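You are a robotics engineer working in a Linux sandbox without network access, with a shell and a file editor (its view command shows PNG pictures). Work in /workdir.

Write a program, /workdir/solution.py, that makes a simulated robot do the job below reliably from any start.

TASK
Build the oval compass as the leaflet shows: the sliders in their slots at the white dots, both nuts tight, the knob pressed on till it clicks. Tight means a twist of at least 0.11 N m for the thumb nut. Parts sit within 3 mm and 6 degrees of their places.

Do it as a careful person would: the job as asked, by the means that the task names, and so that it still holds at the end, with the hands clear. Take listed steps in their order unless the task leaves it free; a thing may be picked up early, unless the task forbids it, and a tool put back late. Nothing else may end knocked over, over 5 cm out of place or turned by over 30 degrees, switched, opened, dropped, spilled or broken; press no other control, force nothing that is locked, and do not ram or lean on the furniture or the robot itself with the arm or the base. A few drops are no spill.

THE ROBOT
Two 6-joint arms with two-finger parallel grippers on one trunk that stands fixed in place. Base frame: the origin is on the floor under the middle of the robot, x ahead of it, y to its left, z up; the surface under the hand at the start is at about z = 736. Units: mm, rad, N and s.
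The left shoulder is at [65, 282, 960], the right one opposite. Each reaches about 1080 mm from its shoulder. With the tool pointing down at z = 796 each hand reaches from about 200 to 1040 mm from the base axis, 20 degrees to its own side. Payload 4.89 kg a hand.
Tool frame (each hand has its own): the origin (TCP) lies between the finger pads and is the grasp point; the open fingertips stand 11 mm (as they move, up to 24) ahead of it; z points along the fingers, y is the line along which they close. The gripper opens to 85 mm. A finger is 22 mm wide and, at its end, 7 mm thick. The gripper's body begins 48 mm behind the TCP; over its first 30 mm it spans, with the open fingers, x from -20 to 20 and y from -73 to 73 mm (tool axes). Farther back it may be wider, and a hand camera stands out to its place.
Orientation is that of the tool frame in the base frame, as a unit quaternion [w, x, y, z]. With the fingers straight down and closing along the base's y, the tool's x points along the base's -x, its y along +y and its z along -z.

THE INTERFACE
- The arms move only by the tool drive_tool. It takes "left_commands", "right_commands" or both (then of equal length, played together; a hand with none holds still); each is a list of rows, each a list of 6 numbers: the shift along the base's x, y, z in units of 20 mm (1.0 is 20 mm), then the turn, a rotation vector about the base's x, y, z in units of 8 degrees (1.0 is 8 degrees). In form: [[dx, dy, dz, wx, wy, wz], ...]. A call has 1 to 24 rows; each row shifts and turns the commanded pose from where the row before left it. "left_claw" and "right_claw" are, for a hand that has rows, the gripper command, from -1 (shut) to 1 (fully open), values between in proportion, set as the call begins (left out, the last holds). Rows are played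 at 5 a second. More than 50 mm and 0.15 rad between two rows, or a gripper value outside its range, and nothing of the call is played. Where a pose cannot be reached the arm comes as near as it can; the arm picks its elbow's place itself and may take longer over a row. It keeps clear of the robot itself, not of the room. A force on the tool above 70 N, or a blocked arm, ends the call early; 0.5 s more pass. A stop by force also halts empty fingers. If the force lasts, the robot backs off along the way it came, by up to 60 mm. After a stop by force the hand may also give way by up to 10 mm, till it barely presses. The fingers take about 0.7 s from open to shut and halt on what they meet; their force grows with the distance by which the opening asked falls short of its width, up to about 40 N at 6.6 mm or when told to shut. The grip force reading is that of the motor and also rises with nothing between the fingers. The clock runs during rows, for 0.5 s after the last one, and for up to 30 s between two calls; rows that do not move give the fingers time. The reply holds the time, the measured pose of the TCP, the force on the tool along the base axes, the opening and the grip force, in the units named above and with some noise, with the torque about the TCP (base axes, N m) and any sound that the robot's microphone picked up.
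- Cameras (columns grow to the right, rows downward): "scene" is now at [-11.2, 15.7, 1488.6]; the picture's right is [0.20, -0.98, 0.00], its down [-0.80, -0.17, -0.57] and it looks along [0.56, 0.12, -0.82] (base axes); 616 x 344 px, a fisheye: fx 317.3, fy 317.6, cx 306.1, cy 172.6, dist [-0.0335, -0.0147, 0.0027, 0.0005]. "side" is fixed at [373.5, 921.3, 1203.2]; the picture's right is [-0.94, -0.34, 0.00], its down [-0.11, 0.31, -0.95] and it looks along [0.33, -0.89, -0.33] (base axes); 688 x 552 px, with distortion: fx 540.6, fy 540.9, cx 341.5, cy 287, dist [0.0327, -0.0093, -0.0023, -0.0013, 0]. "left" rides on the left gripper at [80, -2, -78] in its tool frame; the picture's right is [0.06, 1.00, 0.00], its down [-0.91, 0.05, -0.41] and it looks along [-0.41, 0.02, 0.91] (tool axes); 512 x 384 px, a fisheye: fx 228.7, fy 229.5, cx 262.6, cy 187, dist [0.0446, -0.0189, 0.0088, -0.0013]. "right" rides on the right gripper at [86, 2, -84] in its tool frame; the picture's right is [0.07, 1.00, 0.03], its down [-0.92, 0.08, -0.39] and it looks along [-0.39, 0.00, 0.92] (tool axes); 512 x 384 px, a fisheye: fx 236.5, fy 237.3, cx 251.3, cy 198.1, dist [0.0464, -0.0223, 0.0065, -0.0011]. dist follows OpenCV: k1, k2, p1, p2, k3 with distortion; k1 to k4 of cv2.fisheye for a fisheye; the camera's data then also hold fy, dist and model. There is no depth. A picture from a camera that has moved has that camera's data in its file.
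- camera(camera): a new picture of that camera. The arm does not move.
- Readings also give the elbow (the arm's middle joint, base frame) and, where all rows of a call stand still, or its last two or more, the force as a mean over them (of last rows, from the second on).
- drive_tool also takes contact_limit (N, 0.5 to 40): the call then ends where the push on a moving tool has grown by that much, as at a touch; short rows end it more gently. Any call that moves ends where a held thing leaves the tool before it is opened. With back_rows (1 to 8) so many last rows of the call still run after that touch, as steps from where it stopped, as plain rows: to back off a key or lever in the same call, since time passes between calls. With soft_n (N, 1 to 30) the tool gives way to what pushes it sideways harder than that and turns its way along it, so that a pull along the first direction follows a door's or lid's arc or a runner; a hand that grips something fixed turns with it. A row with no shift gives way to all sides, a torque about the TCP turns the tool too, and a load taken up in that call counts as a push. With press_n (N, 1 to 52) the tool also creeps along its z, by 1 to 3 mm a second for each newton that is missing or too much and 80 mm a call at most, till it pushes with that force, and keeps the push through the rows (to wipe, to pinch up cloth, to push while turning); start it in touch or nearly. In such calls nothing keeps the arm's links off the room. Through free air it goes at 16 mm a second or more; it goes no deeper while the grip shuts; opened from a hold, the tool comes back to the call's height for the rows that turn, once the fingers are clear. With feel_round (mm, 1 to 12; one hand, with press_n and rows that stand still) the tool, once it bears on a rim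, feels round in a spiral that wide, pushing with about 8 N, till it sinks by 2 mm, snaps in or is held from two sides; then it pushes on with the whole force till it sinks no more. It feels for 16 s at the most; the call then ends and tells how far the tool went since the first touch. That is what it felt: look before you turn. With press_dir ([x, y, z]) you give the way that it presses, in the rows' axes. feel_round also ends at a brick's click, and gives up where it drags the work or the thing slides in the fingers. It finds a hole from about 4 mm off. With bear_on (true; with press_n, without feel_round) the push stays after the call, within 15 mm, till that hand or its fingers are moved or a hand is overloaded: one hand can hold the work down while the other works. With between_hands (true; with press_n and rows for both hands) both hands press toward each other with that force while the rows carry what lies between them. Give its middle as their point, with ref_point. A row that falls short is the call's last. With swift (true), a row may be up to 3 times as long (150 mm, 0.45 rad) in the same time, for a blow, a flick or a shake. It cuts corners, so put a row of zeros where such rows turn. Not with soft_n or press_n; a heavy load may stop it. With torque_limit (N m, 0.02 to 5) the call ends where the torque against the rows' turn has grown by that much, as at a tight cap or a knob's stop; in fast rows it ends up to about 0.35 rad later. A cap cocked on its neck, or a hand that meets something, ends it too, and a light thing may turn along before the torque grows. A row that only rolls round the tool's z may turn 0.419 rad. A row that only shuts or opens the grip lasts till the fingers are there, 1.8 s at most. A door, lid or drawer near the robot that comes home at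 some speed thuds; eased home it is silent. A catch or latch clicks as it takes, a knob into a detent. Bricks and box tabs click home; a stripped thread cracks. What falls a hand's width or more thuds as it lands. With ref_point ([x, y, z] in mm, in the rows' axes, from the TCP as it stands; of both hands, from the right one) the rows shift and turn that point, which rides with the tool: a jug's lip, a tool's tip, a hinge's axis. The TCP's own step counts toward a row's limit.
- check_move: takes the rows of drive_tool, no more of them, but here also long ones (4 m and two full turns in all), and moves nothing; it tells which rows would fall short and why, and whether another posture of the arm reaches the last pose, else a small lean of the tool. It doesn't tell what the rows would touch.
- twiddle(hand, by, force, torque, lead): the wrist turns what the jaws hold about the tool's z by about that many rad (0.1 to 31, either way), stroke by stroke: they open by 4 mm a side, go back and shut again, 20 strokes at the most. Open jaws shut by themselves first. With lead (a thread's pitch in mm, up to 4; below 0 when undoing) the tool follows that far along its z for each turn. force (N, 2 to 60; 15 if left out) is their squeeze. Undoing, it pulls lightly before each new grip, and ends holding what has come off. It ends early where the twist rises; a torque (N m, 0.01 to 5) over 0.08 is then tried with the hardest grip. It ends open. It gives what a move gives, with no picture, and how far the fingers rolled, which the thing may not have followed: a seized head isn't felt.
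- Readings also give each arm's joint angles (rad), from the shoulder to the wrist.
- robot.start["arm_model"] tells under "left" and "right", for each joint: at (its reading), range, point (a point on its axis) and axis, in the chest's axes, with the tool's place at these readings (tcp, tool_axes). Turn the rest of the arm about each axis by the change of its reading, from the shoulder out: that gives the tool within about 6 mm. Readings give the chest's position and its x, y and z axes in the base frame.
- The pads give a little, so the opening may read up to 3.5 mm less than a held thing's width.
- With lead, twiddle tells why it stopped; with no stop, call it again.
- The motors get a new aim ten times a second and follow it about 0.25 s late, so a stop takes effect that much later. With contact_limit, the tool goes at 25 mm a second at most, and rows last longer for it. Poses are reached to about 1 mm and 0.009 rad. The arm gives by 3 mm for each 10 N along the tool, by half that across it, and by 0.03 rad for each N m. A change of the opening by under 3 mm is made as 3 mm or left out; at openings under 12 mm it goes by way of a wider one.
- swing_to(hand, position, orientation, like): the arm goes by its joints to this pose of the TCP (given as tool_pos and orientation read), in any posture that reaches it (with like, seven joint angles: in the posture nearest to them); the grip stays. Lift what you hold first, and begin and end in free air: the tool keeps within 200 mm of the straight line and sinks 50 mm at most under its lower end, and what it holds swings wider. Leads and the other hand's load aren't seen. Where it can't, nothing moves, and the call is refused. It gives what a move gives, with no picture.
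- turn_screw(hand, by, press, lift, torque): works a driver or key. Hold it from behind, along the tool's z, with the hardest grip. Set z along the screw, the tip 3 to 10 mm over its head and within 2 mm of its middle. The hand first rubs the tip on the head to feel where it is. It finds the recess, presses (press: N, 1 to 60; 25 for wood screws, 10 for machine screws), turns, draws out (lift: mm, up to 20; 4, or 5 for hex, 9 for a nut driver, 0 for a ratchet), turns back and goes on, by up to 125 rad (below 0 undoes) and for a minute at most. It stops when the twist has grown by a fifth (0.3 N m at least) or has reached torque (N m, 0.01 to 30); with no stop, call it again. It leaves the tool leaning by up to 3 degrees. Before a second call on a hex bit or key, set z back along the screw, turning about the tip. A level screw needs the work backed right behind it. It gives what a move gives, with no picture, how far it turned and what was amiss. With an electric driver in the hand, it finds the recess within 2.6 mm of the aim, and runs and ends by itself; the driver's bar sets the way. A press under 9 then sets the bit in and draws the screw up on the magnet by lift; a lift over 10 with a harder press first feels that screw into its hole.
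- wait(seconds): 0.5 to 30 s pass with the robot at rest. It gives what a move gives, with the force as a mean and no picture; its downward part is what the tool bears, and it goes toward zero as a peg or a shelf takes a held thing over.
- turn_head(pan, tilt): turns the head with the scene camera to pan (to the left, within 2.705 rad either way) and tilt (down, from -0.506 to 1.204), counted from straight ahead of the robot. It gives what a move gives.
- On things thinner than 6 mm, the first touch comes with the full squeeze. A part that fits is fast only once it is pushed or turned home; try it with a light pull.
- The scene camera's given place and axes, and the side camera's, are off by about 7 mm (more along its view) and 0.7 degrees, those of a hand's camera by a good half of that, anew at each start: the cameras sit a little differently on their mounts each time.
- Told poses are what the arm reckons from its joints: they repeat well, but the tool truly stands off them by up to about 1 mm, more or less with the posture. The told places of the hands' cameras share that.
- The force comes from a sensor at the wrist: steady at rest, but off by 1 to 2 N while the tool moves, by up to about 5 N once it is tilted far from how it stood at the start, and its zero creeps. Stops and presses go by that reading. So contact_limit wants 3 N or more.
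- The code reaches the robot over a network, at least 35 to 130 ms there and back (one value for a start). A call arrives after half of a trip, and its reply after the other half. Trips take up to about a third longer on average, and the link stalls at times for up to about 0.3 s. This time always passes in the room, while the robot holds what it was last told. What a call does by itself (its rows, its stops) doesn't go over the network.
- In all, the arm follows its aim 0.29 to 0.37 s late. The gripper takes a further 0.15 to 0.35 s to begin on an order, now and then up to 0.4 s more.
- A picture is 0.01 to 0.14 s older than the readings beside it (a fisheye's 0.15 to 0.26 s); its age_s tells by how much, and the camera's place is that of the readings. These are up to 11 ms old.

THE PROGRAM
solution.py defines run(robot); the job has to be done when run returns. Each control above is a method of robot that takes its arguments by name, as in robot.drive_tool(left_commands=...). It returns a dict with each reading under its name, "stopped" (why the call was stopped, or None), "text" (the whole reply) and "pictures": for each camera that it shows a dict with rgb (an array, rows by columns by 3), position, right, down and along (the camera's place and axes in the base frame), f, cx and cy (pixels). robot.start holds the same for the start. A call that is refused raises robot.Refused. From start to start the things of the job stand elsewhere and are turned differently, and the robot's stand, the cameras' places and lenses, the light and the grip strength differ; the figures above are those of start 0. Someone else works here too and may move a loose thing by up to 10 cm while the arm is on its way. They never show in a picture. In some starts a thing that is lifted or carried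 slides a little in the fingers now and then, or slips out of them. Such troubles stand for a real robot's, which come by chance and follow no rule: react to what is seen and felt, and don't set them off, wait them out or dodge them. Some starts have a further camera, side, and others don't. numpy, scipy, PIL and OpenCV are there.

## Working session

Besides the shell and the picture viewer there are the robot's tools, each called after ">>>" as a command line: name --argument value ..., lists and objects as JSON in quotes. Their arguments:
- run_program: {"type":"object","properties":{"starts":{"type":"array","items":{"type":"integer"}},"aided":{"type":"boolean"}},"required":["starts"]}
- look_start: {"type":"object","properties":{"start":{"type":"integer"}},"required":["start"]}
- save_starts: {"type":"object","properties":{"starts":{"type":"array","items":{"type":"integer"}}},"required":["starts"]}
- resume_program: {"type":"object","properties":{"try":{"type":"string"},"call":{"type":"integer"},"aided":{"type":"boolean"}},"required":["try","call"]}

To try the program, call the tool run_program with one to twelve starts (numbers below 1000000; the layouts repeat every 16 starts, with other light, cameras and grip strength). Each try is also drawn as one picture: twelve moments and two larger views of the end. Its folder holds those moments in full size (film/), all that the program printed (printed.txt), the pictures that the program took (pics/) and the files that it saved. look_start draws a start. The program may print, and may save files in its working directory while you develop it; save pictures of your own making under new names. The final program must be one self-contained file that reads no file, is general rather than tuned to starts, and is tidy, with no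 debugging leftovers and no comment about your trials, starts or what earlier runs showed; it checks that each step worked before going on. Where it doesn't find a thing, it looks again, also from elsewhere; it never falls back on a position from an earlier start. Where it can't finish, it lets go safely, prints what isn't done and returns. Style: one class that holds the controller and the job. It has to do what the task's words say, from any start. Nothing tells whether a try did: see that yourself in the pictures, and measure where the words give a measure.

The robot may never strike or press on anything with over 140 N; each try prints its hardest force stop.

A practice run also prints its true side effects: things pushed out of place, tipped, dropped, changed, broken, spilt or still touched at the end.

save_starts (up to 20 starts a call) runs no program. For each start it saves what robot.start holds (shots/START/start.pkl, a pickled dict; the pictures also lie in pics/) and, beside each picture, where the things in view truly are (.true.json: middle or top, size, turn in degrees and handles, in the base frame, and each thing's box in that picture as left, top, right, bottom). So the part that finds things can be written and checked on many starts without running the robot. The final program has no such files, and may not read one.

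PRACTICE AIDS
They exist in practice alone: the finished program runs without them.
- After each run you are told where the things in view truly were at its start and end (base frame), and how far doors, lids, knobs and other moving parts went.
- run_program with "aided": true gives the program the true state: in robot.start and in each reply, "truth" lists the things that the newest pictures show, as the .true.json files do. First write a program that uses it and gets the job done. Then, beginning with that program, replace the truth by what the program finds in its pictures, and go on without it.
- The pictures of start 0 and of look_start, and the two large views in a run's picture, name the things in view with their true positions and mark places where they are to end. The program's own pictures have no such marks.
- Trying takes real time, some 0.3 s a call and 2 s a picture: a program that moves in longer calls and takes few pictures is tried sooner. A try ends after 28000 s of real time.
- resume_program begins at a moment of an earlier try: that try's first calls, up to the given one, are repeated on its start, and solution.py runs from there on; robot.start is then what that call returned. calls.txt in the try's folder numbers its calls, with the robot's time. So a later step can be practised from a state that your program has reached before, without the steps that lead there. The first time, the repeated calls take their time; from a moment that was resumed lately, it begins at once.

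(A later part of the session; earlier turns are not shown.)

```bash
cd /workdir && cat src/c_search.py
```

```text
# ---------------------------------------------------------------- finding things

def overlap(view, bodies, patch):
    """How well the bodies' outline covers a patch of pixels once their middles coincide (from 0
    to 1), and by how many pixels it has to shift for that."""
    corners = [project(view, body) for body in bodies]
    origin = np.vstack(corners).min(0) - 2
    width, height = np.minimum(np.vstack(corners).max(0) - origin + 3, 600).astype(int)
    canvas = np.zeros((height, width), np.uint8)
    for points in corners:
        points = points - origin + 0.4 * unit(points.mean(0) - points)
        cv2.fillConvexPoly(canvas, cv2.convexHull(np.round(points * 8).astype(np.int32)), 1, shift=3)
    moments = cv2.moments(canvas)
    offset = patch.mean(0) - origin - np.array([moments["m10"], moments["m01"]]) / moments["m00"]
    cells = np.clip(np.round(patch - origin - offset).astype(int), 0, (width - 1, height - 1))
    shared = canvas[cells[:, 1], cells[:, 0]].sum(dtype=float)
    return shared / (moments["m00"] + len(patch) - shared), offset


def surroundings(patch):
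    around = patch + 5 * unit(patch - patch.mean(0))
    return around[cKDTree(patch).query(around)[0] > 2]


def guess_poses(view, patch, kind, scale):
    """For each way in which a part of this kind can rest: how well it explains the patch, and in
    what pose. The best comes first."""
    bodies, middle = coloured(kind, scale), middle_of(kind) * scale
    bearing = heading(np.linalg.eigh(np.cov(at_height(view, patch, 8)[:, :2].T))[1][:, 1])
    shine = np.median(view.shine[patch[:, 1], patch[:, 0]])
    doubt = 0.4 * abs(shine - np.clip(shine, *SHINE.get(kind, (-9, 9))))
    perches = PERCHES.get(kind, []) if sample(view.teal, surroundings(patch)).mean() > 0.35 else []
    guesses = []
    for rest in (resized(rest, scale) for rest in RESTS[kind] + perches):
        height = carry(rest, middle)[2]
        spot = at_height(view, patch.mean(0), height)
        is_round = SYMMETRY[kind] < 90 and abs(rest[2, 2]) > 0.9
        poses = [shift(spot) @ turn(Z, bearing + angle) @ shift(-carry(rest, middle)) @ rest
                 for angle in range(0, 1 if is_round else 360, 15)]
        score, offset, pose = max(((*overlap(view, [carry(pose, body) for body in bodies], patch), pose)
                                   for pose in poses), key=first)
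        better_spot = at_height(view, patch.mean(0) + offset, height)
        guesses.append((score - doubt, shift(better_spot - spot) @ pose))
    return sorted(guesses, key=first, reverse=True)


def sightings(view, kind, scale, hidden=()):
    """The ways in which patches of the view may be a part of this kind. Each has a score, a pose,
    the place of the part's middle in that pose, and all poses that are likely for its patch."""
    collar = view.masks["nut"][0] & (kind == "pencil")
    ground = np.maximum(view.table | view.teal | collar, 0.5 * view.masks["arm"][0])
    shown = view.clear & ~grow(draw(view, hidden), 1)
    found = []
    for mask in view.masks[kind]:
        solid = grow(grow(grow(mask & shown, 1), -2), 1)
        for patch in patches(ndimage.binary_fill_holes(solid), 25):
            distance = length(at_height(view, patch.mean(0), 8) - view.pose[:3, 3])
            if (not AREA[kind][0] < len(patch) * (distance / view.focal[0]) ** 2 < AREA[kind][1]
                    or sample(mask, patch).mean() < 0.6):
                continue
            guesses = guess_poses(view, patch, kind, scale)
            guesses = [guess for guess in guesses if in_zone(guess[1][:3, 3])]
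            if not guesses or kind in RIVAL and (
                    guess_poses(view, patch, RIVAL[kind], scale)[0][0] > guesses[0][0] + 0.03):
                continue
            apart = min(1.0, 0.4 + sample(ground, surroundings(patch)).mean())
            guesses = [guess for guess in guesses if guess[0] > guesses[0][0] - 0.2]
            found += [SimpleNamespace(score=apart * score + 0.04 * (pose[2, 2] > 0.9), pose=pose,
                                      place=carry(pose, middle_of(kind) * scale),
                                      guesses=[other for _, other in guesses])
                      for score, pose in guesses]
    return found


def bore_evidence(view, pose, scale):
    """Above zero where a knob in this pose shows a dark bore in its foot, or none in its top."""
    facing = unit(view.pose[:3, 3] - pose[:3, 3]) @ pose[:3, 2]
    rings = [carry(pose, circle(radius, KNOB_TOP * (facing > 0)) * scale) for radius in (1.2, 5)]
    middle, around = sample(view.tint[..., 2], project(view, np.array(rings))).mean(1)
    return -facing * (max(around - middle, 0) - 0.1 * facing ** 2)


def pencil_slide(view, pose, scale):
    """About how far a pencil has slid down from this pose, by the green where its collar was."""
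    axis = carry(pose, np.arange(27, -15, -1)[:, None] * Z * scale)
    return 0.9 * scale * np.cumprod(sample(view.masks["pencil"][0], project(view, axis)) > 0.5).sum()


def in_zone(places):
    """Whether these places lie on the part of the table that is the kit's."""
    return np.all((places[..., :2] > (330, -480)) & (places[..., :2] < (1170, 480)), axis=-1)


def meeting_point(eyes, places):
    """The point nearest to the lines of sight from these eyes through these places."""
    across = [np.eye(3) - np.outer(ray, ray) for ray in unit(np.subtract(places, eyes))]
    pull = 1e-4 * np.eye(3)
    return np.linalg.solve(sum(across) + pull, sum(map(np.dot, across, eyes)) + pull @ places[-1])


def sight_disc(view):
    """The likeliest teal circle of the disc's size: its middle, its scale and how much of it shows."""
    pixels = project(view, CELLS + SLOT_FLOOR * Z)
    teal, table = sample(view.teal, pixels), sample(view.table, pixels)
    spread = CELL * np.hypot(*np.mgrid[-22:23, -22:23])
    inner, ring = (np.float32(zone / zone.sum()) for zone in (spread < 74, np.abs(spread - 98) < 10))
    votes = cv2.filter2D(teal - 2 * table, -1, inner) + cv2.filter2D(0.3 * table - teal, -1, ring)
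    centre = CELLS[np.unravel_index(votes.argmax(), votes.shape)]
    radii, spokes = np.arange(50, 105, 0.5), circle(1, 0, count=120)
    lines = project(view, centre + SLOT_FLOOR * Z + spokes[:, None] * radii[:, None])
    ends = (sample(view.teal, lines)[:, :-10] > 0.5) & (sample(view.table, lines)[:, 10:] > 0.5)
    edge = (centre + spokes * (ends * radii[:-10]).max(1)[:, None])[ends.any(1), :2]
    if len(edge) < 25:
        return SimpleNamespace(score=0.0)
    fit = least_squares(lambda c: length(edge - c[:2]) - c[2], np.r_[centre[:2], DISC_RADIUS],
                        loss="cauchy")
    scale = fit.x[2] / DISC_RADIUS
    return SimpleNamespace(score=votes.max() * np.mean(np.abs(fit.fun) < 3) * (abs(scale - 1) < 0.18),
                           place=np.r_[fit.x[:2], 0], scale=scale)


def sight_dots(view, centre):
    """The pixels at the middles of the white dots that show whole on a disc at this place."""
    grey = view.rgb @ np.float32([0.3, 0.59, 0.11])
    dots = []
    for patch in patches(~view.teal, 8):
        if len(patch) > 400:
            continue
        flat = at_height(view, patch, DISC_TOP)[:, :2]
        radii = 2 * np.sqrt(np.abs(np.linalg.eigvalsh(np.cov(flat.T))))
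        if radii[0] < 2 or radii[1] > 5.8 or not 22 < length(flat.mean(0) - centre[:2]) < 54:
            continue
        spot = np.zeros_like(view.teal)
        spot[patch[:, 1], patch[:, 0]] = True
        near, ring = grow(spot, 1), grow(spot, 3) & ~grow(spot, 1)
        low, high = np.median(grey[ring]), np.percentile(grey[spot], 80)
        if high > 1.1 * low and view.teal[ring].mean() > 0.9:
            weights = np.clip(((grey[near] - low) / (high - low) - 0.2) / 0.6, 0, 1)
            dots.append(weights @ np.argwhere(near)[:, ::-1] / weights.sum())
    return np.reshape(dots, (-1, 2))


def fit_dots(pose, dots, scale):
    """The disc's pose, near this one, at which its dots lie at these places. It stays as it is
    where fewer than two of them fit."""
    places = np.r_[(dots - pose[:3, 3])[:, :2] @ (1, 1j), 0]
    pattern = np.r_[DOTS[:, :2] @ (scale, 1j * scale), 0]
    misses = np.abs(np.exp(1j * np.radians(np.arange(360)))[:, None, None] * pattern - places[:, None])
    best = misses[np.minimum(misses.min(2), 5).sum(1).argmin()]
    fits = best.min(1) < 2
    if fits.sum() < 3:
        return pose
    places, pattern = places[fits], pattern[best.argmin(1)][fits]
    angle = np.angle(np.sum((places - places.mean()) * (pattern - pattern.mean()).conj()))
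    centre = places.mean() - np.exp(1j * angle) * pattern.mean()
    return shift(pose[:3, 3] + (centre.real, centre.imag, 0)) @ spin(angle * Z)


def fit_slots(view, pose, scale, hidden):
    """The disc's pose, turned a little from this one, at which its two free slots show darkest
    against their lips."""
    lips = [carry(turn(Z, slot), [(radius, side * width, DISC_TOP) for radius in range(16, 53)])
            for width in (5.6, 4.4) for slot in (90, 180) for side in (1, -1)]
    angles = np.linspace(-5, 5, 101)
    poses = pose @ [turn(Z, angle) for angle in angles]
    pixels = project(view, carry_each(poses, scale * np.vstack(lips))).reshape(len(poses), 2, -1, 2)
    shows = sample(view.clear & ~grow(draw(view, hidden), 3), pixels).min((0, 1)) > 0.9
    lip, slot = sample(view.tint[..., 2], pixels).transpose(1, 0, 2)
    return poses[np.argmax((lip - slot) @ shows - 0.2 * np.abs(angles))]


def fit_mount(views):
    """From views of the disc: how the camera truly sits against its told pose, where the dots are
    (in the frame of the told poses) and how many sightings of them agree with that."""
    marks, seen = [], []
    for view in views:
        disc = sight_disc(view)
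        for pixel in sight_dots(view, disc.place) if disc.score > 0.3 else ():
            place = at_height(view, pixel, DISC_TOP)
            same = [i for i, mark in enumerate(marks) if length(place - disc.place - mark[0]) < 10]
            if not same:
                marks.append((place - disc.place, carry(view.told @ inv(view.pose), place)))
            seen.append((inv(view.told), (same + [len(marks) - 1])[0], pixel))
    if len(seen) < 6:
        return np.eye(4), np.zeros((0, 3)), 0.0
    into_camera, which, pixels = (np.array(column) for column in zip(*seen))
    lens = SimpleNamespace(**vars(views[0]))
    guess = np.r_[np.zeros(6), np.ravel([mark[1] for mark in marks])]
    slack = np.r_[[5] * 3, [0.008] * 3, [50] * 3 * len(marks)]

    def misses(values):
        lens.pose = shift(values[:3]) @ spin(values[3:6])
        dots = np.c_[values[6:].reshape(-1, 3), np.ones(len(marks))][which]
        local = np.einsum("nij,nj->ni", into_camera, dots)[:, :3]
        return np.r_[(project(lens, local) - pixels).ravel(), 0.15 * (values - guess) / slack]

    fit = least_squares(misses, guess, x_scale=slack, loss="soft_l1", f_scale=0.5)
    fit = least_squares(misses, fit.x, x_scale=slack, loss="cauchy", f_scale=0.3)
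    good = length(misses(fit.x)[:pixels.size].reshape(-1, 2)) < 0.7
    sure = np.bincount(which[good], minlength=len(marks)) >= 4
    return lens.pose, fit.x[6:].reshape(-1, 3)[sure], good.mean()


# ---------------------------------------------------------------- room to move

CELL, MAP_CORNER = 5.0, np.array([250.0, -600.0])
CELLS = np.dstack([*(np.mgrid[:200, :240] * CELL + MAP_CORNER[:, None, None]), np.zeros((200, 240))])
LEVELS = np.float32([0, 6, 12, 18, 25, 33, 42, 52, 65, 80, 100, 125, 160, 200, 320])
LOOSE_HEIGHT = LEVELS[6]  # of a thing that has come to lie where the table was bare
CEILING = np.where(CELLS[..., 0] < 850, LEVELS[-3], LEVELS[-1])  # only the leaflet, behind, is taller


def heights_seen(views, known):
    """How high things other than the `known` bodies can at most stand on each cell of the table:
    where a line of sight ends on the bare table, there is nothing on it."""
    places = CELLS + LEVELS[:, None, None, None] * Z
    free = places[..., 2] == LEVELS[-1]
    for view in views:
        bare = grow(grow(view.table | grow(draw(view, known), 4) & view.clear, 1), -3)
        free |= sample(bare, project(view, places)) > 0.5
    return np.minimum(LEVELS[free.argmax(0)], CEILING)


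def with_bodies(heights, bodies):
    heights = heights.copy()
    for body in bodies:
        corners = np.round((body[:, :2] - MAP_CORNER)[:, ::-1] / CELL * 8).astype(np.int32)
        covered = cv2.fillConvexPoly(np.zeros_like(heights), cv2.convexHull(corners), 1, shift=3)
        heights = np.maximum(heights, covered * np.float32(body[:, 2].max()))
    return heights


def tops(heights, margin, places):
    """The height of what stands within the margin of each of these places."""
    kernel = cv2.getStructuringElement(cv2.MORPH_ELLIPSE, (2 * int(margin / CELL) + 1,) * 2)
    cells = np.clip(np.round((places[..., :2] - MAP_CORNER) / CELL).astype(int), 0,
                    np.subtract(heights.shape, 1))
    return cv2.dilate(heights, kernel)[cells[..., 0], cells[..., 1]]


def depths_in(heights, margin, poses, points):
    """How deep each point, at each pose, lies under the top of what stands within the margin."""
    places = carry_each(poses, points)
    return tops(heights, margin, places) - places[..., 2]


def detour(hand, heights, margin, poses):
    """A straight way, bent so that it passes over less of what stands on the table."""
    shares = np.linspace(0, 1, len(poses))
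    aside = unit(np.cross(Z, (poses[-1] - poses[0])[:3, 3]))
    bends = np.array([np.interp(shares, (0, peak, 1), (0, size, 0))[:, None] * aside
                      for peak in (0.2, 0.5, 0.8) for size in range(-150, 151, 15)])
    ways = np.tile(poses, (len(bends), 1, 1, 1))
    ways[..., :3, 3] += bends
    toil = 8 + tops(heights, margin, ways[..., :3, 3]) + 500 * ~in_reach(hand, ways)
    return ways[np.argmin(toil.mean(1) * length(np.diff(ways[..., :3, 3], axis=1)).sum(1))]


def crowding(heights, poses, points, margins=(0, 10, 20)):
    """A cost for each pose that grows the nearer its points come to what stands on the table."""
    return sum(weight * length(np.clip(depths_in(heights, margin, poses, points), 0, 15))
               for margin, weight in zip(margins, (1.0, 0.25, 0.08)))


def effort(hand, heights, poses, gap):
    """What speaks against each of these tool poses; infinite where it is out of reach."""
    costs = crowding(heights, poses, hand_points(gap)) + 1.5 * roll_of(hand, poses) ** 2
    return np.where(in_reach(hand, poses), costs, np.inf)
```

```bash
cd /workdir && sed -n 1,480p src/d_job.py
```

```text
# ---------------------------------------------------------------- the robot at work

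STILL = [0.0] * 6
LEANS = (0, 180, *np.ravel(np.outer((12, 22, 30, 38, 46, 52, 60, 68, 90, 115, 150), (1, -1))))
SPOTS = np.array([shift(x, y, 0) for x in range(430, 781, 25) for y in range(-300, 301, 25)])
MID_TABLE = np.array([620.0, 0.0, 0.0])
LIFT, PENCIL_LIFT = 12, 62  # the pencil must leave its holder even if it slides in the fingers
TIGHT_TWIST = 0.19  # N m: the 0.11 that the task asks for, and a margin
STROKE = 5.6  # rad
TRIES = 12


class CompassBuilder:
    """Works with one hand at a time. Heights count from the table top, as that hand reckons it.
    A step that finds something amiss raises RuntimeError and is then tried anew."""

    def __init__(self, robot):
        self.robot, self.state, self.hand = robot, robot.start, HANDS[0]
        self.table = dict.fromkeys(HANDS, TABLE_GUESS)
        self.mount = dict.fromkeys(HANDS, np.eye(4))
        self.eye = {hand: carry(inv(self.told_pose(hand)), robot.start["pictures"][hand]["position"])
                    for hand in HANDS}
        self.table_tint, self.calibrated = {}, set()
        self.scale, self.surveys, self.look_alikes = 1.0, 0, []
        self.heights = np.zeros(CELLS.shape[:2], np.float32)
        self.parts = [
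            SimpleNamespace(kind=kind, pose=None, seated=False, fast=False, misses=[], doubts=0)
            for kind in ("disc", "slider", "slider", "arm", "nut", "nut", "knob", "pencil")]
        self.disc, self.arm, self.knob, self.pencil = (self.parts[i] for i in (0, 3, 6, 7))
        self.sliders, self.nuts = self.parts[1:3], self.parts[4:6]
        self.held = self.grip = self.work_place = None
        self.clicked = self.retrying = False
        self.chance = np.random.default_rng(0)

    # ------------------------------------------------------------ moving

    def told_pose(self, hand):
        pose = shift(self.state[f"{hand}_tool_pos"])
        pose[:3, :3] = Rotation.from_quat(np.roll(self.state[f"{hand}_orientation"], -1)).as_matrix()
        return pose

    def pose(self):
        return raised(self.told_pose(self.hand), -self.table[self.hand])

    def reading(self, name):
        return self.state[f"{self.hand}_{name}"]

    def upright(self, place, roll=0.0):
        """The tool's pose at this place with the fingers straight down and this roll of the wrist."""
        x, _, _, _ = wrist_axes(self.hand, place, -Z)
        return shift(place) @ turn(Z, heading(-x) - np.degrees(roll)) @ DOWN

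    def drive(self, rows, gap=None, **limits):
        """Plays the rows; returns why they were stopped, if they were."""
        if gap is not None:
            limits[f"{self.hand}_claw"] = float(np.clip(gap / 42.5 - 1, -1, 1))
        for start in range(0, len(rows), 24):
            commands = {f"{self.hand}_commands": np.array(rows[start:start + 24], float).tolist()}
            self.state = self.robot.drive_tool(**commands, **limits)
            self.clicked |= any(sound in str(self.state.get("heard")) for sound in ("snap", "click"))
            if self.held:
                self.held.pose = self.pose() @ inv(self.grip.tool)
                if ("left the tool" in (self.state["stopped"] or "")
                        or self.reading("finger_gap") < 0.5 * self.grip.width):
                    lost, self.held = self.held, None
                    lost.pose = level(raised(lost.pose, -lost.pose[2, 3]))
                    raise RuntimeError(f"the {lost.kind} left the fingers")
            if self.state["stopped"]:
                return self.state["stopped"]
        return None

    def move(self, *poses, step=40.0, **settings):
        """Moves along these poses, with a halt at each sharp corner."""
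        rows = []
        for start, end in zip((self.pose(),) + poses, poses):
            leg = rows_between(self.hand, start, end, step)
            if rows and angle_between(np.array(rows[-1][:3]), np.array(leg[0][:3])) > 50:
                rows.append(STILL)
            rows += leg
        stopped = self.drive(rows + [STILL] * 2, **settings)
        if stopped or poses and self.off_by(poses[-1]) > 15:
            raise RuntimeError(f"a move ended early: {stopped or 'out of reach'}")

    def off_by(self, pose):
        """How far the fingertips are from where this pose has them; a degree counts as 1.2 mm."""
        error = inv(pose @ shift(0, 0, 30)) @ self.pose() @ shift(0, 0, 30)
        return max(length(error[:3, 3]), 70 * Rotation.from_matrix(error[:3, :3]).magnitude())

    def align(self, pose):
        """Goes exactly to a near pose. The arm ignores small steps, so it gets there by a hop."""
        for _ in range(3):
            if self.off_by(pose) > 0.45:
                self.move(raised(pose, 4) @ turn(Z, 1.6), pose)
        if self.off_by(pose) > 2:
            raise RuntimeError("the arm does not reach its aim")

    def probe(self, pose, step=2.0):
        """Goes slowly towards a pose till the hand touches something; returns the way left."""
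        self.drive(rows_between(self.hand, self.pose(), pose, step) + [STILL], contact_limit=4)
        return length(pose[:3, 3] - self.pose()[:3, 3])

    def rise(self, height, step=12.0):
        self.move(raised(self.pose(), height), step=step)

    def unload(self):
        """Takes a downward push off the work."""
        self.drive([[0, 0, max(self.reading("ft_force")[2], 0) / STIFFNESS / 20, 0, 0, 0]])

    def span(self, gap=None):
        """Points that span the hand and what it holds, in the tool frame."""
        points = hand_points(self.reading("finger_gap") if gap is None else gap)
        if self.held:
            points = np.vstack([points, carry(inv(self.grip.tool), self.filling(self.held.kind))])
        return points

    def lift_needed(self, poses, gap):
        """By how much each of these poses must rise for the hand and its load to have room."""
        depths = depths_in(self.obstacles(self.held), 10, poses, self.span(gap)).max(1)
        return depths + (10 if self.held else 20)

    def travel(self, pose, gap=None):
        """Goes to a pose from above, over what stands on the way. A load is kept near the table."""
        start, step = self.pose(), 15.0 if self.held else 35.0
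        poses = way(self.hand, start, pose, 4 * len(rows_between(self.hand, start, pose, step)))
        if self.held:
            margin = 80 if self.held is self.arm else 25
            poses = detour(self.hand, self.obstacles(self.held), margin, poses)
        lifts = np.maximum(self.lift_needed(poses, gap), -np.inf if self.held else 0)
        lifts[[0, -1]] = np.maximum(lifts[[0, -1]], 0)
        levels = ndimage.maximum_filter1d(poses[:, 2, 3] + lifts, 11)[::4]
        stops, marks = poses[::4], np.arange(len(levels))
        stops[:, 2, 3] = np.max(levels - 0.8 * step * np.abs(marks - marks[:, None]), axis=1)
        stops[:, :3, 3] -= overreach(self.hand, stops)
        self.move(*stops, pose, gap=gap, step=1.35 * step)

    def park(self):
        rest = shift(460, 540 * SIDE[self.hand], 280) @ DOWN
        if self.off_by(rest) > 10:
            self.travel(rest, gap=30)

    def use(self, hand):
        if hand != self.hand:
            self.park()
            self.hand = hand

    def hand_for(self, place):
        """The hand at work, if it reaches this place with ease; else the nearer one."""
        stays = reaches_down(self.hand, place) and SIDE[self.hand] * place[1] > -240
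        return max(HANDS, key=lambda hand: (hand in self.calibrated, hand == self.hand and stays,
                                            SIDE[hand] * place[1]))

    # ------------------------------------------------------------ what is where

    def bodies(self, kind, pose=np.eye(4)):
        return [carry(pose, body * self.scale) for body in BODIES[kind]]

    def placed(self, parts):
        return [body for part in parts if part and part.pose is not None
                for body in self.bodies(part.kind, part.pose)]

    def built_in(self, kind):
        return self.placed([part for part in self.parts if part.seated and part.kind == kind])

    def filling(self, kind):
        """Points all over a part, in its own frame."""
        corners = [body[::1 + len(body) // 40] for body in self.bodies(kind)]
        return np.vstack([c.mean(0) + (c - c.mean(0)) * (share, share, 1) for c in corners
                          for share in np.linspace(1, 0, 2 + int(np.ptp(c[:, 0]) / 30))])

    def middle(self, part):
        return carry(part.pose, middle_of(part.kind) * self.scale)

    def on(self, part, place):
        """A place given on a part of scale 1, as a level pose over the table."""
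        return level(part.pose @ resized(place, self.scale))

    def grounded(self, part, pose):
        """The part's pose when it is turned like this and touches the table at the origin."""
        attitude = resized(pose, 0)
        return raised(attitude, max(-np.vstack(self.bodies(part.kind, attitude))[:, 2].min(), 0))

    def radius(self, place):
        """How far a place lies from the disc's axis, at scale 1."""
        return length((place - self.disc.pose[:3, 3])[:2]) / self.scale

    def ground(self, place):
        """The height of the disc under this place, or else of the table."""
        radius = self.radius(place)
        height = DISC_TOP if radius < PLATFORM_RADIUS else SLOT_FLOOR if radius < DISC_RADIUS else 0
        return height * self.scale

    def perched(self, part):
        """Whether a small loose part lies on the disc or against it."""
        return part.kind in PERCHES and self.radius(self.middle(part)) < DISC_RADIUS + 15

    def obstacles(self, *left_out):
        return with_bodies(self.heights, self.placed(
            [part for part in self.parts if all(part is not other for other in left_out)]))

    def chart(self, *views):
        """Takes what the views show into the map of heights."""
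        seen = heights_seen(views, self.placed(self.parts))
        below = ((length(CELLS[..., :2] - views[-1].pose[:2, 3]) < 120)
                 & (sample(grow(views[-1].clear, -6), project(views[-1], CELLS)) > 0.5))
        self.heights = np.minimum(seen, np.maximum(self.heights, LOOSE_HEIGHT * below))

    def shift_assembly(self, disc_pose):
        motion = disc_pose @ inv(self.disc.pose)
        for part in self.parts:
            if part.seated or part is self.disc:
                part.pose = motion @ part.pose

    # ------------------------------------------------------------ looking round

    def settle(self, view):
        """Gives the view its camera's true pose, as far as that is known by now."""
        view.pose = raised(view.told, -self.table[view.hand]) @ self.mount[view.hand]
        return view

    def snap(self):
        view = read_picture(self.robot.camera(camera=self.hand)["pictures"][self.hand])
        view.hand = self.hand
        self.settle(view)
        pixels = np.dstack(np.mgrid[:view.rgb.shape[0], :view.rgb.shape[1]][::-1])
        gripper = [carry(self.pose(), body) for body in gripper_bodies(self.reading("finger_gap"))]
        view.clear = ((length(pixels - view.centre) < 1.08 * view.focal[0])
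                      & ~grow(draw(view, gripper), 2 if self.hand in self.calibrated else 10))
        view.clear[[0, -1]] = view.clear[:, [0, -1]] = False
        if self.hand not in self.table_tint:
            beneath = length(at_height(view, pixels, 0) - (650, view.pose[1, 3], 0)) < 190
            self.table_tint[self.hand] = np.median(view.tint[view.clear & beneath], 0)
        sort_colours(view, self.table_tint[self.hand])
        return view

    def look_at(self, point, attitude, distance, ray=(-0.1, 0, 1)):
        """A view of a point along a ray (in tool axes), with the hand in about this attitude. It
        backs off, and leans towards its shoulder, as far as room and reach make it."""
        towards = unit((LEFT_SHOULDER * (1, SIDE[self.hand], 1) - point) * (X + Y))
        choices = [(lean, more) for lean in range(0, 50, 4) for more in range(0, 160, 15)]
        poses = np.array([shift(point) @ turn(np.cross(Z, towards), lean) @ resized(attitude, 0)
                          @ shift(-self.eye[self.hand] - (distance + more) * unit(np.array(ray)))
                          for lean, more in choices])
        gap = None if self.held else 30
        costs = np.dot(choices, (1, 0.25)) + 5 * np.maximum(self.lift_needed(poses, gap), 0)
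        self.travel(poses[np.argmin(costs + 1e4 * ~in_reach(self.hand, poses, 0))], gap)
        return self.snap()

    def sweep(self):
        """Views of the whole table from both hands, from other places each time."""
        views = []
        for hand in sorted(HANDS, key=lambda other: other != self.hand):
            self.use(hand)
            for x, y, lean in ((570, 60, 0), (780, 70, 20), (780, 270, 20), (600, 270, 0)):
                dx, dy, yaw = self.chance.uniform(-40, 40, 3) * min(self.surveys, 1)
                place = shift(x + dx, (y + dy) * SIDE[hand], 230)
                self.travel(place @ turn(Z, yaw) @ turn(Y, -lean) @ DOWN, gap=5)
                views.append(self.snap())
        self.surveys += 1
        return views

    def survey(self):
        """Finds the disc and the loose parts anywhere on the table and maps what else is there."""
        views = self.sweep()
        disc = max(map(sight_disc, views), key=lambda found: found.score)
        if disc.score < 0.3:
            raise RuntimeError("the disc is not to be seen")
        if not self.calibrated:
            self.scale = disc.scale
            self.disc.pose = self.work_place = shift(disc.place)
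        self.shift_assembly(shift(disc.place - self.disc.pose[:3, 3]) @ self.disc.pose)
        disc_as_seen = self.placed([self.disc])
        if not self.calibrated:
            self.heights = heights_seen(views, disc_as_seen)
            self.calibrate(HANDS[int(disc.place[1] < 0)])
        views = [self.settle(view) for view in views]
        for kind in AREA:
            self.take_stock(views, kind)
        self.heights = heights_seen(views, disc_as_seen + self.placed(self.parts[1:]))

    def take_stock(self, views, kind):
        """Puts the loose parts of a kind where the views agree best on seeing one, the nearest to
        the disc first. One that is known to lie on the disc counts as seen, as it hardly shows."""
        loose = [part for part in self.parts if part.kind == kind and not part.seated]
        found = [sightings(view, kind, self.scale, self.built_in(kind)) for view in views]
        found.append([SimpleNamespace(score=1.0, pose=part.pose, place=self.middle(part))
                      for part in loose if part.pose is not None and self.perched(part)])
        near, taken = 45 if kind == "arm" else 18, []

        def support(one):
            votes = [max([other.score ** 3 for other in seen if length(other.place - one.place) < near],
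                         default=0) for seen in found]
            letdowns = [other == kind and length((one.place - place)[:2]) < 24
                        for other, place in self.look_alikes]
            return (one.score + sum(votes)) * 0.5 ** sum(letdowns)

        likely = [one for seen in found for one in seen if one.score > 0.4]
        for one in sorted(likely, key=support)[::-1]:
            if all(length((one.place - other.place)[:2]) > 24 for other in taken):
                taken.append(one)
        poses = sorted((one.pose for one in taken[:len(loose)]),
                       key=lambda pose: length((pose - self.disc.pose)[:2, 3]))
        for part, pose in itertools.zip_longest(loose, poses):
            part.pose = pose

    def calibrate(self, hand):
        """Learns on the disc's dots how this hand's camera sits, and the height of the table."""
        self.use(hand)
        centre, views = self.middle(self.disc), []
        for i in range(9):
            attitude = turn(carry(turn(Z, 137 * i), X), 20) @ self.upright(centre, 0.5 * i - 2)
            ray = (0.22 * np.cos(2.1 * i) - 0.15, 0.4 * np.sin(2.1 * i), 1)
            views.append(self.look_at(centre, attitude, 180 + 20 * (i % 3), ray))
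            found = sight_disc(views[-1])
            centre = found.place if found.score > 0.3 else centre
        self.shift_assembly(shift((centre - self.disc.pose[:3, 3]) * (X + Y)) @ self.disc.pose)
        mount, dots, agreement = fit_mount(views)
        if len(dots) == 0 or agreement < 0.7:
            raise RuntimeError("the views of the disc's dots do not agree")
        if len(dots) == len(DOTS):
            self.scale = np.sqrt(dots.var(0).sum() / DOTS.var(0).sum())
        self.mount[hand] = mount
        for other in {hand, *(set(HANDS) - self.calibrated)}:
            self.table[other] = dots[:, 2].mean() - DISC_TOP * self.scale
        rims = [sight_disc(self.settle(view)) for view in views]
        if len(dots) != len(DOTS) and not self.calibrated:
            self.scale = np.median([found.scale for found in rims if found.score > 0.2] + [self.scale])
        self.calibrated.add(hand)
        self.see_disc(views[-1])

    # ------------------------------------------------------------ measuring loose parts

    def fit(self, views, kind, pose, slack, **options):
        holes = [hole * self.scale for hole in HOLES.get(kind, ())]
        return fit_pose(views, shape(kind, self.scale), pose, slack, holes, **options)

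    def sight_part(self, view, part):
        """The patch near the part's last known place that looks most like it."""
        place = self.middle(part)
        found = [one for one in sightings(view, part.kind, self.scale, self.built_in(part.kind))
                 if one.score > 0.4 and length(one.place - place) < 170]
        return max(found, key=lambda one: one.score - length(one.place - place) / 300, default=None)

    def across(self, place, part):
        """An upright tool pose from which a long part shows from side to side of the picture."""
        pose = self.upright(place)
        return pose @ turn(-Z, wrap(heading(part.pose[:3, 0]) - heading(pose[:3, 1]), 180))

    def examine(self, part):
        """Measures how a loose part lies, from aslant and from above. Tells whether it is there.
        A small one that lies on the disc in no known way counts as missed already."""
        for side, roll, pitch in ((1, 0.0, 0.0), (-1, -0.5, 0.2), (1, 1.0, -0.2)):
            views, seen = [], []
            for slant, distance in ((0.25 * side, 215), (0, 175 if part is self.arm else 150)):
                place = self.middle(part)
                attitude = self.across(place, part) if part is self.arm else self.upright(place, roll)
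                attitude = attitude @ spin((slant, pitch, 0))
                views.append(self.look_at(place, attitude, distance, (-0.05, -slant, 1)))
                seen.append(self.sight_part(views[-1], part))
                part.pose = seen[-1].pose if seen[-1] else part.pose
            if not any(seen) and side < 0:
                break
            if all(seen) and self.measure(part, views, seen):
                self.chart(*views)
                return True
        lodged = all(seen) and self.perched(part)
        part.misses += [self.hand] * 2 * lodged
        return lodged

    def measure(self, part, views, seen):
        """Tries each way in which the part may lie against the views; keeps the one that fits best.
        It may lean or lie on something only if it is higher than it would be on the table."""
        def merit(fit):
            bore = sum(bore_evidence(view, fit[0], self.scale) for view in views if part is self.knob)
            return fit[1] + 0.05 * (fit[0][2, 2] > 0.9) + 0.5 * bore

        place, middle = seen[-1].place, middle_of(part.kind) * self.scale
        lift = meeting_point([view.pose[:3, 3] for view in views], [one.place for one in seen])
        half_turn = shift(place) @ turn(Z, 180) @ shift(-place)
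        guesses = seen[-1].guesses + [half_turn @ pose for pose in seen[-1].guesses
                                      if part is self.arm or abs(pose[2, 2]) < 0.9]
        fits = [self.fit(views, part.kind, guess, (6, 6, 0.1, 0, 0, 12)) for guess in guesses]
        if max(match for _, match in fits) < (0.95 if part is self.arm else 0.65):
            for guess in guesses:
                pose, match = self.fit(views, part.kind, shift(lift - carry(guess, middle)) @ guess,
                                       (6, 6, 6, 15, 15, 12), reaches=(9, 6, 4, 3, 2, 2))
                if (carry(pose, middle) - carry(guess, middle))[2] > 2.5:
                    fits.append((pose, match - 0.05))
        pose, match = max(fits, key=merit)
        part.pose = pose if match > 0.45 else part.pose
        return match > 0.45

    def see_held(self, view):
        """Measures how the part sits between the fingers, where it may have slid or turned. They
        can hide all of the pencil."""
        part, pivot = self.held, self.pose() @ shift(0, 0, 20)
        if part is self.pencil:
            part.pose = raised(part.pose, -pencil_slide(view, part.pose, self.scale))
        lean, twist = 1.5 if part.kind in ("nut", "knob") else 6, 15 if part.kind == "slider" else 0.5
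        near, far = (4, 2, 2), (12, 9, 6, 4, 2, 2)
        fits = [self.fit([view], part.kind, raised(part.pose, -slid), (1, 1, 8, 0, lean, twist),
                         pivot=pivot, reaches=reaches)
                for slid, reaches in ((0, near), (0, far), (9, far))]
        pose, match = max(fits, key=lambda fit: fit[1] + 0.08 * (fit is fits[0]))
        if match > 0.6:
            part.pose = pose
        elif part.doubts < 2 and part is not self.pencil:
            part.doubts += 1
            raise RuntimeError(f"the {part.kind} does not sit in the fingers as it was taken")
        self.grip.tool = inv(part.pose) @ self.pose()

    # ------------------------------------------------------------ measuring the compass

    def see_disc(self, view):
        """Measures the disc's place on its rim, and its heading on the dots while they show."""
        found = sight_disc(view)
        if found.score < 0.2:
            return False
        self.shift_assembly(shift(found.place - self.disc.pose[:3, 3]) @ self.disc.pose)
        pose, match = self.fit([view], "disc", self.disc.pose, (5, 5, 0, 0, 0, 0),
                               hidden=self.placed([self.held, self.arm]))
        dots = at_height(view, sight_dots(view, pose[:3, 3]), DISC_TOP * self.scale)
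        self.shift_assembly(pose if self.arm.seated else fit_dots(pose, dots, self.scale))
        return match > 0.4

    def see_slider(self, view, slider, seat):
        """Measures a slider in its slot, on its neck and stud."""
        offsets = np.arange(-44, 45, 2)
        poses = np.array([self.on(self.disc, seat @ shift(x, 0, 0)) for x in offsets])
        necks = carry_each(poses, block([(12, 2), (6, 2)], NECK_TOP, NECK_TOP) * self.scale)
        votes = sample(view.masks["slider"][0], project(view, necks)).mean(1)
        guess = poses[np.argmax(votes - 1e-3 * np.abs(offsets))]
        slider.pose, match = fit_pose([view], self.bodies("slider")[1:], guess, (5, 0.5, 0, 0, 0, 1),
                                      pivot=guess)
        return match > 0.45

    def sight_arm(self, view):
        """Of all poses that the studs let the arm take on the disc, the one most like the view."""
        def count(kind, poses, points):
            pixels = project(view, carry_each(poses, self.scale * np.array(points)))
            return sample(view.masks[kind][0] & view.clear, pixels).sum(1)

        def best(poses):
            votes = count("arm", poses, within) - count("arm", poses, around)
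            for nut, x in zip(self.nuts, STUD_HOLES):
                votes += nut.fast * count("nut", poses, circle(10, ARM_TOP + NUT_TOP, x))
            return poses[np.argmax(votes - 0.1 * length((poses - self.arm.pose)[:, :3, 3]))]

        within = [(x, y, ARM_TOP) for x in range(-82, 83, 4) for y in (-8, 8)]
        around = along_loop(block([(88, 14)], ARM_TOP, ARM_TOP)[[0, 2, 6, 4]], 4)[0]
        swings = np.array([resized(swung(angle), self.scale) for angle in range(-72, 88, 3)])
        rough = best((self.disc.pose @ twists(2)[:, None] @ swings).reshape(-1, 4, 4))
        return best(rough @ [shift(x, y, 0) for x in range(-16, 17) for y in range(-2, 3)])

    def see_arm(self, view):
        """Measures the arm on its studs, and with it the parts that it carries and links. Its free
        end may droop a little."""
        riders = [(part, inv(self.arm.pose) @ part.pose) for part in self.parts[4:] if part.seated]
        guess, hidden = self.sight_arm(view), self.placed([self.held])
        covers = [body for part, mount in riders for body in self.bodies(part.kind, guess @ mount)]
        holes = [] if self.pencil.seated else [HOLES["arm"][-1] * self.scale]
        pivot = guess @ shift(STUD_HOLES[1] * self.scale, 0, 0)
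        pose, match = fit_pose([view], self.bodies("arm"), guess, (6, 6, 0.3, 0, 2, 6), holes,
                               hidden + covers, (9, 6, 4, 3, 2), pivot)
        if match < 0.4:
            return False
        self.arm.pose = pose
        for part, mount in riders:
            part.pose = level(pose @ mount)
        studs = [self.on(self.arm, shift(x, 0, 0)) for x in STUD_HOLES]
        for i, nut in enumerate(self.nuts):
            if nut.seated:
                pose, match = fit_pose([view], self.bodies("nut"), nut.pose, (3, 3, 0, 0, 0, 0),
                                       hidden=hidden)
                if match > 0.5 and length((pose - studs[i])[:2, 3]) < 4:
                    studs[i] = nut.pose = pose
                elif nut.fast and not self.held:
                    return False
        near, far = ((stud - self.disc.pose)[:3, 3] * (X + Y) for stud in studs)
        spokes = np.array([np.cross(Z, near), far])
```

```bash
cd /workdir && sed -n 480,790p src/d_job.py
```

```text
        spokes = np.array([np.cross(Z, near), far])
        bearing = heading(spokes @ spokes.sum(0) @ spokes)
        self.disc.pose = fit_slots(view, shift(self.disc.pose[:3, 3]) @ turn(Z, bearing), self.scale,
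                                   self.placed(self.parts[3:]))
        for slider, seat, stud in zip(self.sliders, SLIDER_SEATS, studs):
            slider.pose = self.on(self.disc, seat)
            slider.pose[:2, 3] = stud[:2, 3]
        return True

    def inspect(self, place, attitude=None):
        """Looks down on a place on the disc and measures what has been built so far."""
        for tries in range(4):
            point = self.on(self.disc, place)[:3, 3]
            if self.arm.seated or not self.held:
                attitude = self.across(point, self.arm) if self.arm.seated else self.upright(point)
                anew = tries > 0 or self.retrying
                attitude = attitude @ turn(Z, anew * self.chance.uniform(-30, 30))
            view = self.look_at(point, attitude, (145 if self.held else 165) + 30 * tries)
            if self.see_disc(view) and length(self.on(self.disc, place)[:3, 3] - point) < 20:
                if not self.arm.seated or self.see_arm(view):
                    return view
        raise RuntimeError("the compass does not look as it should")

    def check(self, place):
        """Inspects a place on the disc with a hand that can also work there."""
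        self.use(self.hand_for(self.on(self.disc, place)[:3, 3]))
        return self.inspect(place)

    def confirm(self, part, place):
        """Checks that a part stands at its place on the arm."""
        for back in (35, 0):
            view = self.check(ARM_SEAT @ place @ shift(-back * np.sign(place[0, 3]), 0, 0))
            if self.fit([view], part.kind, part.pose, (2, 2, 1, 2, 2, 0))[1] > 0.5:
                return
        part.seated = False
        raise RuntimeError(f"the {part.kind} is not in its place")

    def astray(self, part, seat):
        """How far a part stands from its seat on the disc, seen from above."""
        return length((part.pose - self.on(self.disc, seat))[:2, 3])

    # ------------------------------------------------------------ choosing grips and places

    def grips(self, part, pose):
        """Every way to take the part when it lies in this pose."""
        poses = [pose @ turn(Z, twist) for twist in range(0, 180, SYMMETRY[part.kind])]
        slope = pose[2, 1]
        if part is self.arm and abs(slope) > 0.1:
            poses += [raised(pose @ spin(-np.arcsin(slope) * X), -11 * self.scale * abs(slope))]
        ways = itertools.product(poses, HOLDS[part.kind], LEANS)
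        return [grip for grip in (self.grip_on(part, *one) for one in ways) if grip]

    def grip_on(self, part, pose, hold, lean):
        """The grip with this hold and lean, if there is room for it: the tool's pose in the part's
        frame, and how the part rests once it is put down. A grip from its underside can only lay
        it down; any other can stand it up."""
        canted = turn(Z, hold.angle) @ turn(Y, hold.cant)
        tips = shift(hold.point * self.scale) @ canted @ turn(Y, lean) @ DOWN
        stands = abs(lean) < 80
        lying = RESTS[part.kind][:2][-1]
        rest = self.grounded(part, turn(Z, hold.angle) @ inv(canted) if stands else lying)
        frames, width = (pose @ tips, rest @ tips), hold.width * self.scale
        if any(frame[2, 2] > -0.3 or abs(frame[2, 1]) > 0.4 for frame in frames):
            return None
        floors = (1.2 + (part is not self.disc) * self.ground(frames[0][:3, 3]),
                  hold.floor * self.scale if stands else 1.0)
        depth = min(hold.depth, *((frame[2, 3] - floor - np.abs(frame[2, :2]) @ (11, width / 2 + 12))
                                  / -frame[2, 2] for frame, floor in zip(frames, floors)))
        tool = tips @ shift(0, 0, depth - tip_length(width))
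        bite = depth + np.abs(turn(Y, lean + hold.cant)[::2, 2]) @ hold.face
        if bite < 2 or not clears_table(np.array([pose, rest]) @ tool):
            return None
        cost = (hold.cost + 0.5 * (hold.depth - depth) + 2 * max(5 - bite, 0) + 10 * (lean != 0)
                + 40 * abs(frames[0][2, 1]) + 0.15 * max(abs(lean), angle_between(frames[0][:3, 2], -Z))
                + (0 if stands else 10 if self.perched(part) else 120 if abs(pose[2, 2]) < 0.5 else 60))
        true = stands if part is self.pencil else part.pose[2, 2] > 0.997 and lean == hold.cant == 0
        return SimpleNamespace(pose=pose, tool=tool, rest=rest, width=width, gap=width + hold.play,
                               cost=cost, true=true and not self.perched(part))

    def choose_grip(self, part, seat, change_cost):
        """The best hand and grip. The grip is `direct` if it can take the part to its seat at once."""
        grips, heights, choices = self.grips(part, part.pose), self.obstacles(part), []
        tools = np.array([grip.pose @ grip.tool for grip in grips])
        seats = np.zeros((0, 4, 4)) if seat is None else seat @ twists(SYMMETRY[part.kind])
        for hand in HANDS if grips else ():
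            costs = (effort(hand, heights, tools, grips[0].gap) + change_cost * (hand != self.hand)
                     + 30 * (hand not in self.calibrated) + 8 * part.misses.count(hand)
                     + self.chance.uniform(0, 8 * len(part.misses), len(grips)))
            for cost, grip in zip(costs, grips):
                if cost < np.inf:
                    direct = grip.true and in_reach(hand, seats @ grip.tool).any()
                    choices.append((cost + grip.cost + 50 * (not direct), hand, grip, direct))
        if not choices:
            part.pose = part.pose if part is self.disc or self.perched(part) else None
            part.misses.append(self.hand)
            raise RuntimeError(f"no hand can take the {part.kind} as it lies")
        _, hand, grip, direct = min(choices, key=first)
        grip.direct = direct
        return hand, grip

    def best_twist(self, seat):
        """Of the turns with which the held part fills its seat, the one that suits the hand best."""
        choices = twists(SYMMETRY[self.held.kind])
        heights = self.obstacles(self.held, self.disc, self.arm, *self.sliders)
        costs = effort(self.hand, heights, seat @ choices @ self.grip.tool, self.grip.gap)
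        return choices[costs.argmin()]

    def free_spot(self):
        """The best pose in which to put the held part down: clear of all else and of the compass
        and, if it is to lie, turned so that the next grip can stand it up."""
        part, grip = self.held, self.grip
        rest = self.grounded(part, grip.pose) if part is self.pencil else grip.rest
        spots = (SPOTS[:, None] @ twists(30)).reshape(-1, 4, 4)
        poses = spots @ rest
        heights, ring = self.obstacles(part), circle(DISC_RADIUS + 8, DISC_TOP) * self.scale
        lane = np.vstack([carry(self.disc.pose, ring), carry(self.work_place, ring)])
        reserved = [lane] + self.bodies("arm", self.work_place @ resized(ARM_SEAT, self.scale))
        costs = crowding(with_bodies(heights, reserved), np.diag([1, 1, 0, 1]) @ poses,
                         self.filling(part.kind)[::3], (15, 30, 50))
        costs += 0.02 * length((poses - part.pose)[:, :2, 3])
        costs += 0.01 * length((poses - self.work_place)[:, :2, 3])
        costs += 0.05 * np.maximum(length(poses[:, :3, 3] - MID_TABLE) - 220, 0)
        costs += sum(8 * ~reaches_down(hand, poses[:, :3, 3] + 25 * X) for hand in HANDS)
        if rest[2, 2] < 0.9:
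            tools = [one.pose @ one.tool for one in self.grips(part, rest) if one.rest[2, 2] > 0.9]
            costs += sum(20 / len(tools) * ~in_reach(self.hand, spots @ tool) for tool in tools)
            costs += 0.04 * length(poses[:, :3, 3] - MID_TABLE)
        best = np.argsort(costs + 1e4 * ~in_reach(self.hand, poses @ grip.tool))[:300]
        costs = costs[best] + effort(self.hand, heights, poses[best] @ grip.tool, grip.gap)
        return poses[best[costs.argmin()]]

    def movable(self):
        """The parts that can be set aside, the arm first."""
        parts = (self.arm, self.knob, *self.nuts, *self.sliders)
        return [part for part in parts if part.pose is not None]

    def in_the_way(self, part, poses):
        """For each of these poses of the disc: whether a part hinders moving it or building there."""
        points, centres = carry(part.pose, self.filling(part.kind)), poses[:, :3, 3]
        ends = (poses @ resized(ARM_SEAT @ shift(PENCIL_HOLE, 0, 0), self.scale))[:, :3, 3]
        from_rim = passing_distance(points, self.disc.pose[:3, 3], centres) - DISC_RADIUS * self.scale
        return (from_rim < 12) | (passing_distance(points, centres, ends) < 28)

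    def hinders(self, part):
        return self.in_the_way(part, self.work_place[None])[0]

    def best_work_place(self):
        """The disc's best pose for building: both hands must reach all of it, and there must be room
        on its way there, round it, round the arm's end and for the circling camera."""
        start = self.disc.pose
        poses = np.vstack([[start], *(SPOTS[:, None] @ resized(start, 0) @ twists(30))])
        heights, changes = self.obstacles(self.disc, *self.movable()), poses - start
        ground = np.vstack([circle(r, 0, count=r // 4) for r in (20, 50, 80)]) * self.scale
        end = carry(ARM_SEAT, circle(20, 0, PENCIL_HOLE, 6)) * (X + Y) * self.scale
        room = np.vstack([ground, end, circle(150, 100, count=24)])
        costs = crowding(heights, poses, room, (15, 30, 50))
        for share in np.linspace(0.2, 1, 5):
            costs += 3 * crowding(heights, start + share * changes * (0, 0, 0, 1), ground, (0,))
        corners = carry_each(poses, np.vstack([circle(80, 0, count=8), end.mean(0)]))
        corners[1:] += 15 * X
        costs += sum(300 * ~reaches_down(hand, corners).all(1) for hand in HANDS)
        costs += sum(25 * self.in_the_way(part, poses) for part in self.movable())
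        costs += 0.4 * np.maximum(np.abs(poses[:, 1, 3]) - 160, 0)
        costs[1:] += 20 + 0.03 * length(changes[1:, :3, 3]) + 3 * length(changes[1:, :3, 0])
        return poses[costs.argmin()]

    # ------------------------------------------------------------ picking and placing

    def find(self, part, seat=None):
        """Measures the part with the hand that suits it best; returns that hand's best grip."""
        hand, change_cost = None, 6
        for _ in range(6):
            if part.pose is None:
                self.survey()
                continue
            place = self.middle(part)
            hand = hand or self.hand_for(place)
            if hand not in self.calibrated:
                self.calibrate(hand)
            self.use(hand)
            if part is self.disc:
                self.chart(self.inspect(np.eye(4)))
            elif not self.examine(part):
                self.look_alikes.append((part.kind, place))
                part.pose = hand = None
                continue
            elif len(part.misses) > 1 and part.kind in PERCHES:
                self.shove(part)
                continue
            elif part is self.arm and part.pose[2, 2] < 0.45:
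                self.topple_arm()
                continue
            hand, grip = self.choose_grip(part, seat, change_cost)
            if hand == self.hand:
                return grip
            change_cost += 30
        raise RuntimeError(f"the {part.kind} is not to be found")

    def plan_shove(self, part, attitude):
        """A shove along the x of this attitude, off the disc and down its steps: what speaks
        against it, and the poses of the tool."""
        points, heights = carry(part.pose, self.filling(part.kind)), self.obstacles(part)
        middle, ahead = (points.min(0) + points.max(0)) / 2, attitude[:3, 0]
        distance = next(far for far in itertools.count(56, 4)
                        if self.radius(middle + far * ahead) > DISC_RADIUS + 45)
        motions = np.array([shift(far * ahead) for far in range(0, distance, 4)])
        behind = middle - (((middle - points) @ ahead).max() + 16) * ahead
        starts = shift(behind[:2], tip_length(4)) @ attitude @ twists(180) @ DOWN
        tools = motions @ starts[np.abs(roll_of(self.hand, starts)).argmin()]
        lifts = depths_in(heights, 5, tools, hand_points(4)).max(1) + 1.5
        tools[:, 2, 3] += lifts
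        cost = (crowding(heights, motions, points[::3] + 2 * Z).sum() / 4 + distance / 10
                + crowding(heights, motions[-1:], points[::3] * (X + Y), (10, 25, 40))[0]
                + length(middle + distance * ahead - MID_TABLE) / 10
                + 10 * max(lifts.max() - middle[2], 0) + self.chance.uniform(0, 10))
        return cost if in_reach(self.hand, tools).all() else np.inf, tools

    def shove(self, part):
        """Pushes a part that cannot be taken where it lies towards free table, as far as it goes."""
        part.misses.clear()
        cost, tools = min((self.plan_shove(part, attitude) for attitude in twists(15)), key=first)
        if cost < np.inf:
            self.travel(raised(tools[0], 30), gap=4)
            self.probe(tools[0], 3.0)
            with suppress(RuntimeError):
                self.move(*tools[1:], step=5, contact_limit=10)
            self.rise(30)
            part.pose = shift((self.pose() - tools[0])[:2, 3], 0) @ part.pose

    def topple_arm(self):
        """Pushes an arm that stands on its edge or on its pin over, towards its underside."""
        pose = self.arm.pose
        ahead = unit(np.cross(Z, pose[:3, 0]))
        ahead *= -1 if ahead @ pose[:3, 2] > 0 else 1
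        place = carry(pose, (-10, 0, ARM_TOP / 2)) + (tip_length(4) + 8 * abs(pose[2, 1])) * Z
        tools = shift(place) @ turn(Z, heading(ahead)) @ twists(180) @ DOWN
        tool = tools[np.abs(roll_of(self.hand, tools)).argmin()]
        self.travel(shift(25 * Z - 28 * ahead) @ tool, gap=4)
        self.probe(shift(-6 * Z - 28 * ahead) @ tool, 3.0)
        self.probe(shift(3 * Z + 2 * ahead) @ tool)
        self.rise(30)

    def close_on(self, part, width):
        self.drive([STILL] * 2, gap=0)
        if not -3.5 < self.reading("finger_gap") - width < 4:
            raise RuntimeError(f"the jaws did not close on the {part.kind}")

    def grasp(self, part, grip):
        """Comes down round the part and closes on it."""
        pose = grip.pose @ grip.tool
        top = np.vstack(self.placed([part]))[:, 2].max()
        above = raised(pose, max(top + 12 - carry(pose, tip_length(grip.gap) * Z)[2], 22))
        part.misses.append(self.hand)
        self.travel(above, grip.gap)
        if part is self.disc:
            self.align(above)
        if self.probe(pose, 3.0) > 3.5:
            raise RuntimeError(f"the fingers met something on their way to the {part.kind}")
        self.close_on(part, grip.width)
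        part.misses.clear()
        grip.tool = grip.tool @ shift((inv(pose) @ self.pose())[:3, 3] * (X + Z))

    def pick(self, part, grip):
        self.grasp(part, grip)
        self.held, self.grip = part, grip
        self.rise(PENCIL_LIFT if part is self.pencil else LIFT, step=6.0)
        if part is self.pencil:
            self.see_held(self.snap())

    def let_go(self, play=10.0):
        """Opens the jaws a little and draws the hand up, clear of the part."""
        tall, self.held = self.held is self.pencil, None
        self.drive([STILL] * 2, gap=self.reading("finger_gap") + play)
        self.rise(55 if tall else 30)

    def lower(self, pose):
        """Lowers the held part towards a pose; returns how far over it the part touched down."""
        self.travel(raised(pose @ self.grip.tool, PENCIL_LIFT if self.held is self.pencil else LIFT))
        return self.probe(raised(pose @ self.grip.tool, -6)) - 6

    def put_down(self):
        """Sets what the hand holds on a free spot of the table, upright if the grip allows it. The
        pencil goes back into its holder if it can. An arm that touches down early is upside down."""
        part, grip, spot = self.held, self.grip, self.grip.pose
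        height = self.lower(spot) if part is self.pencil and spot[2, 2] > 0.9 else np.inf
        if height > 3.5:
            spot = self.free_spot()
            height = self.lower(spot)
        self.let_go(grip.gap - grip.width)
        part.pose = spot
        if part is self.arm and height > 7:
            part.pose = raised(spot, height - 3)
            self.topple_arm()

    def set_aside(self, part):
        """Moves a loose part to a free spot, if a closer look shows it in the way of the compass."""
        grip = self.find(part)
        if self.hinders(part):
            self.pick(part, grip)
            self.put_down()

    def fetch(self, part, seat):
        """Takes the part in a grip that can seat it, by way of the table where it has to."""
        for _ in range(5):
            grip = self.find(part, seat)
            self.pick(part, grip)
            if grip.direct:
                return
            self.put_down()
        raise RuntimeError(f"the {part.kind} does not come to stand where it can be taken")
```

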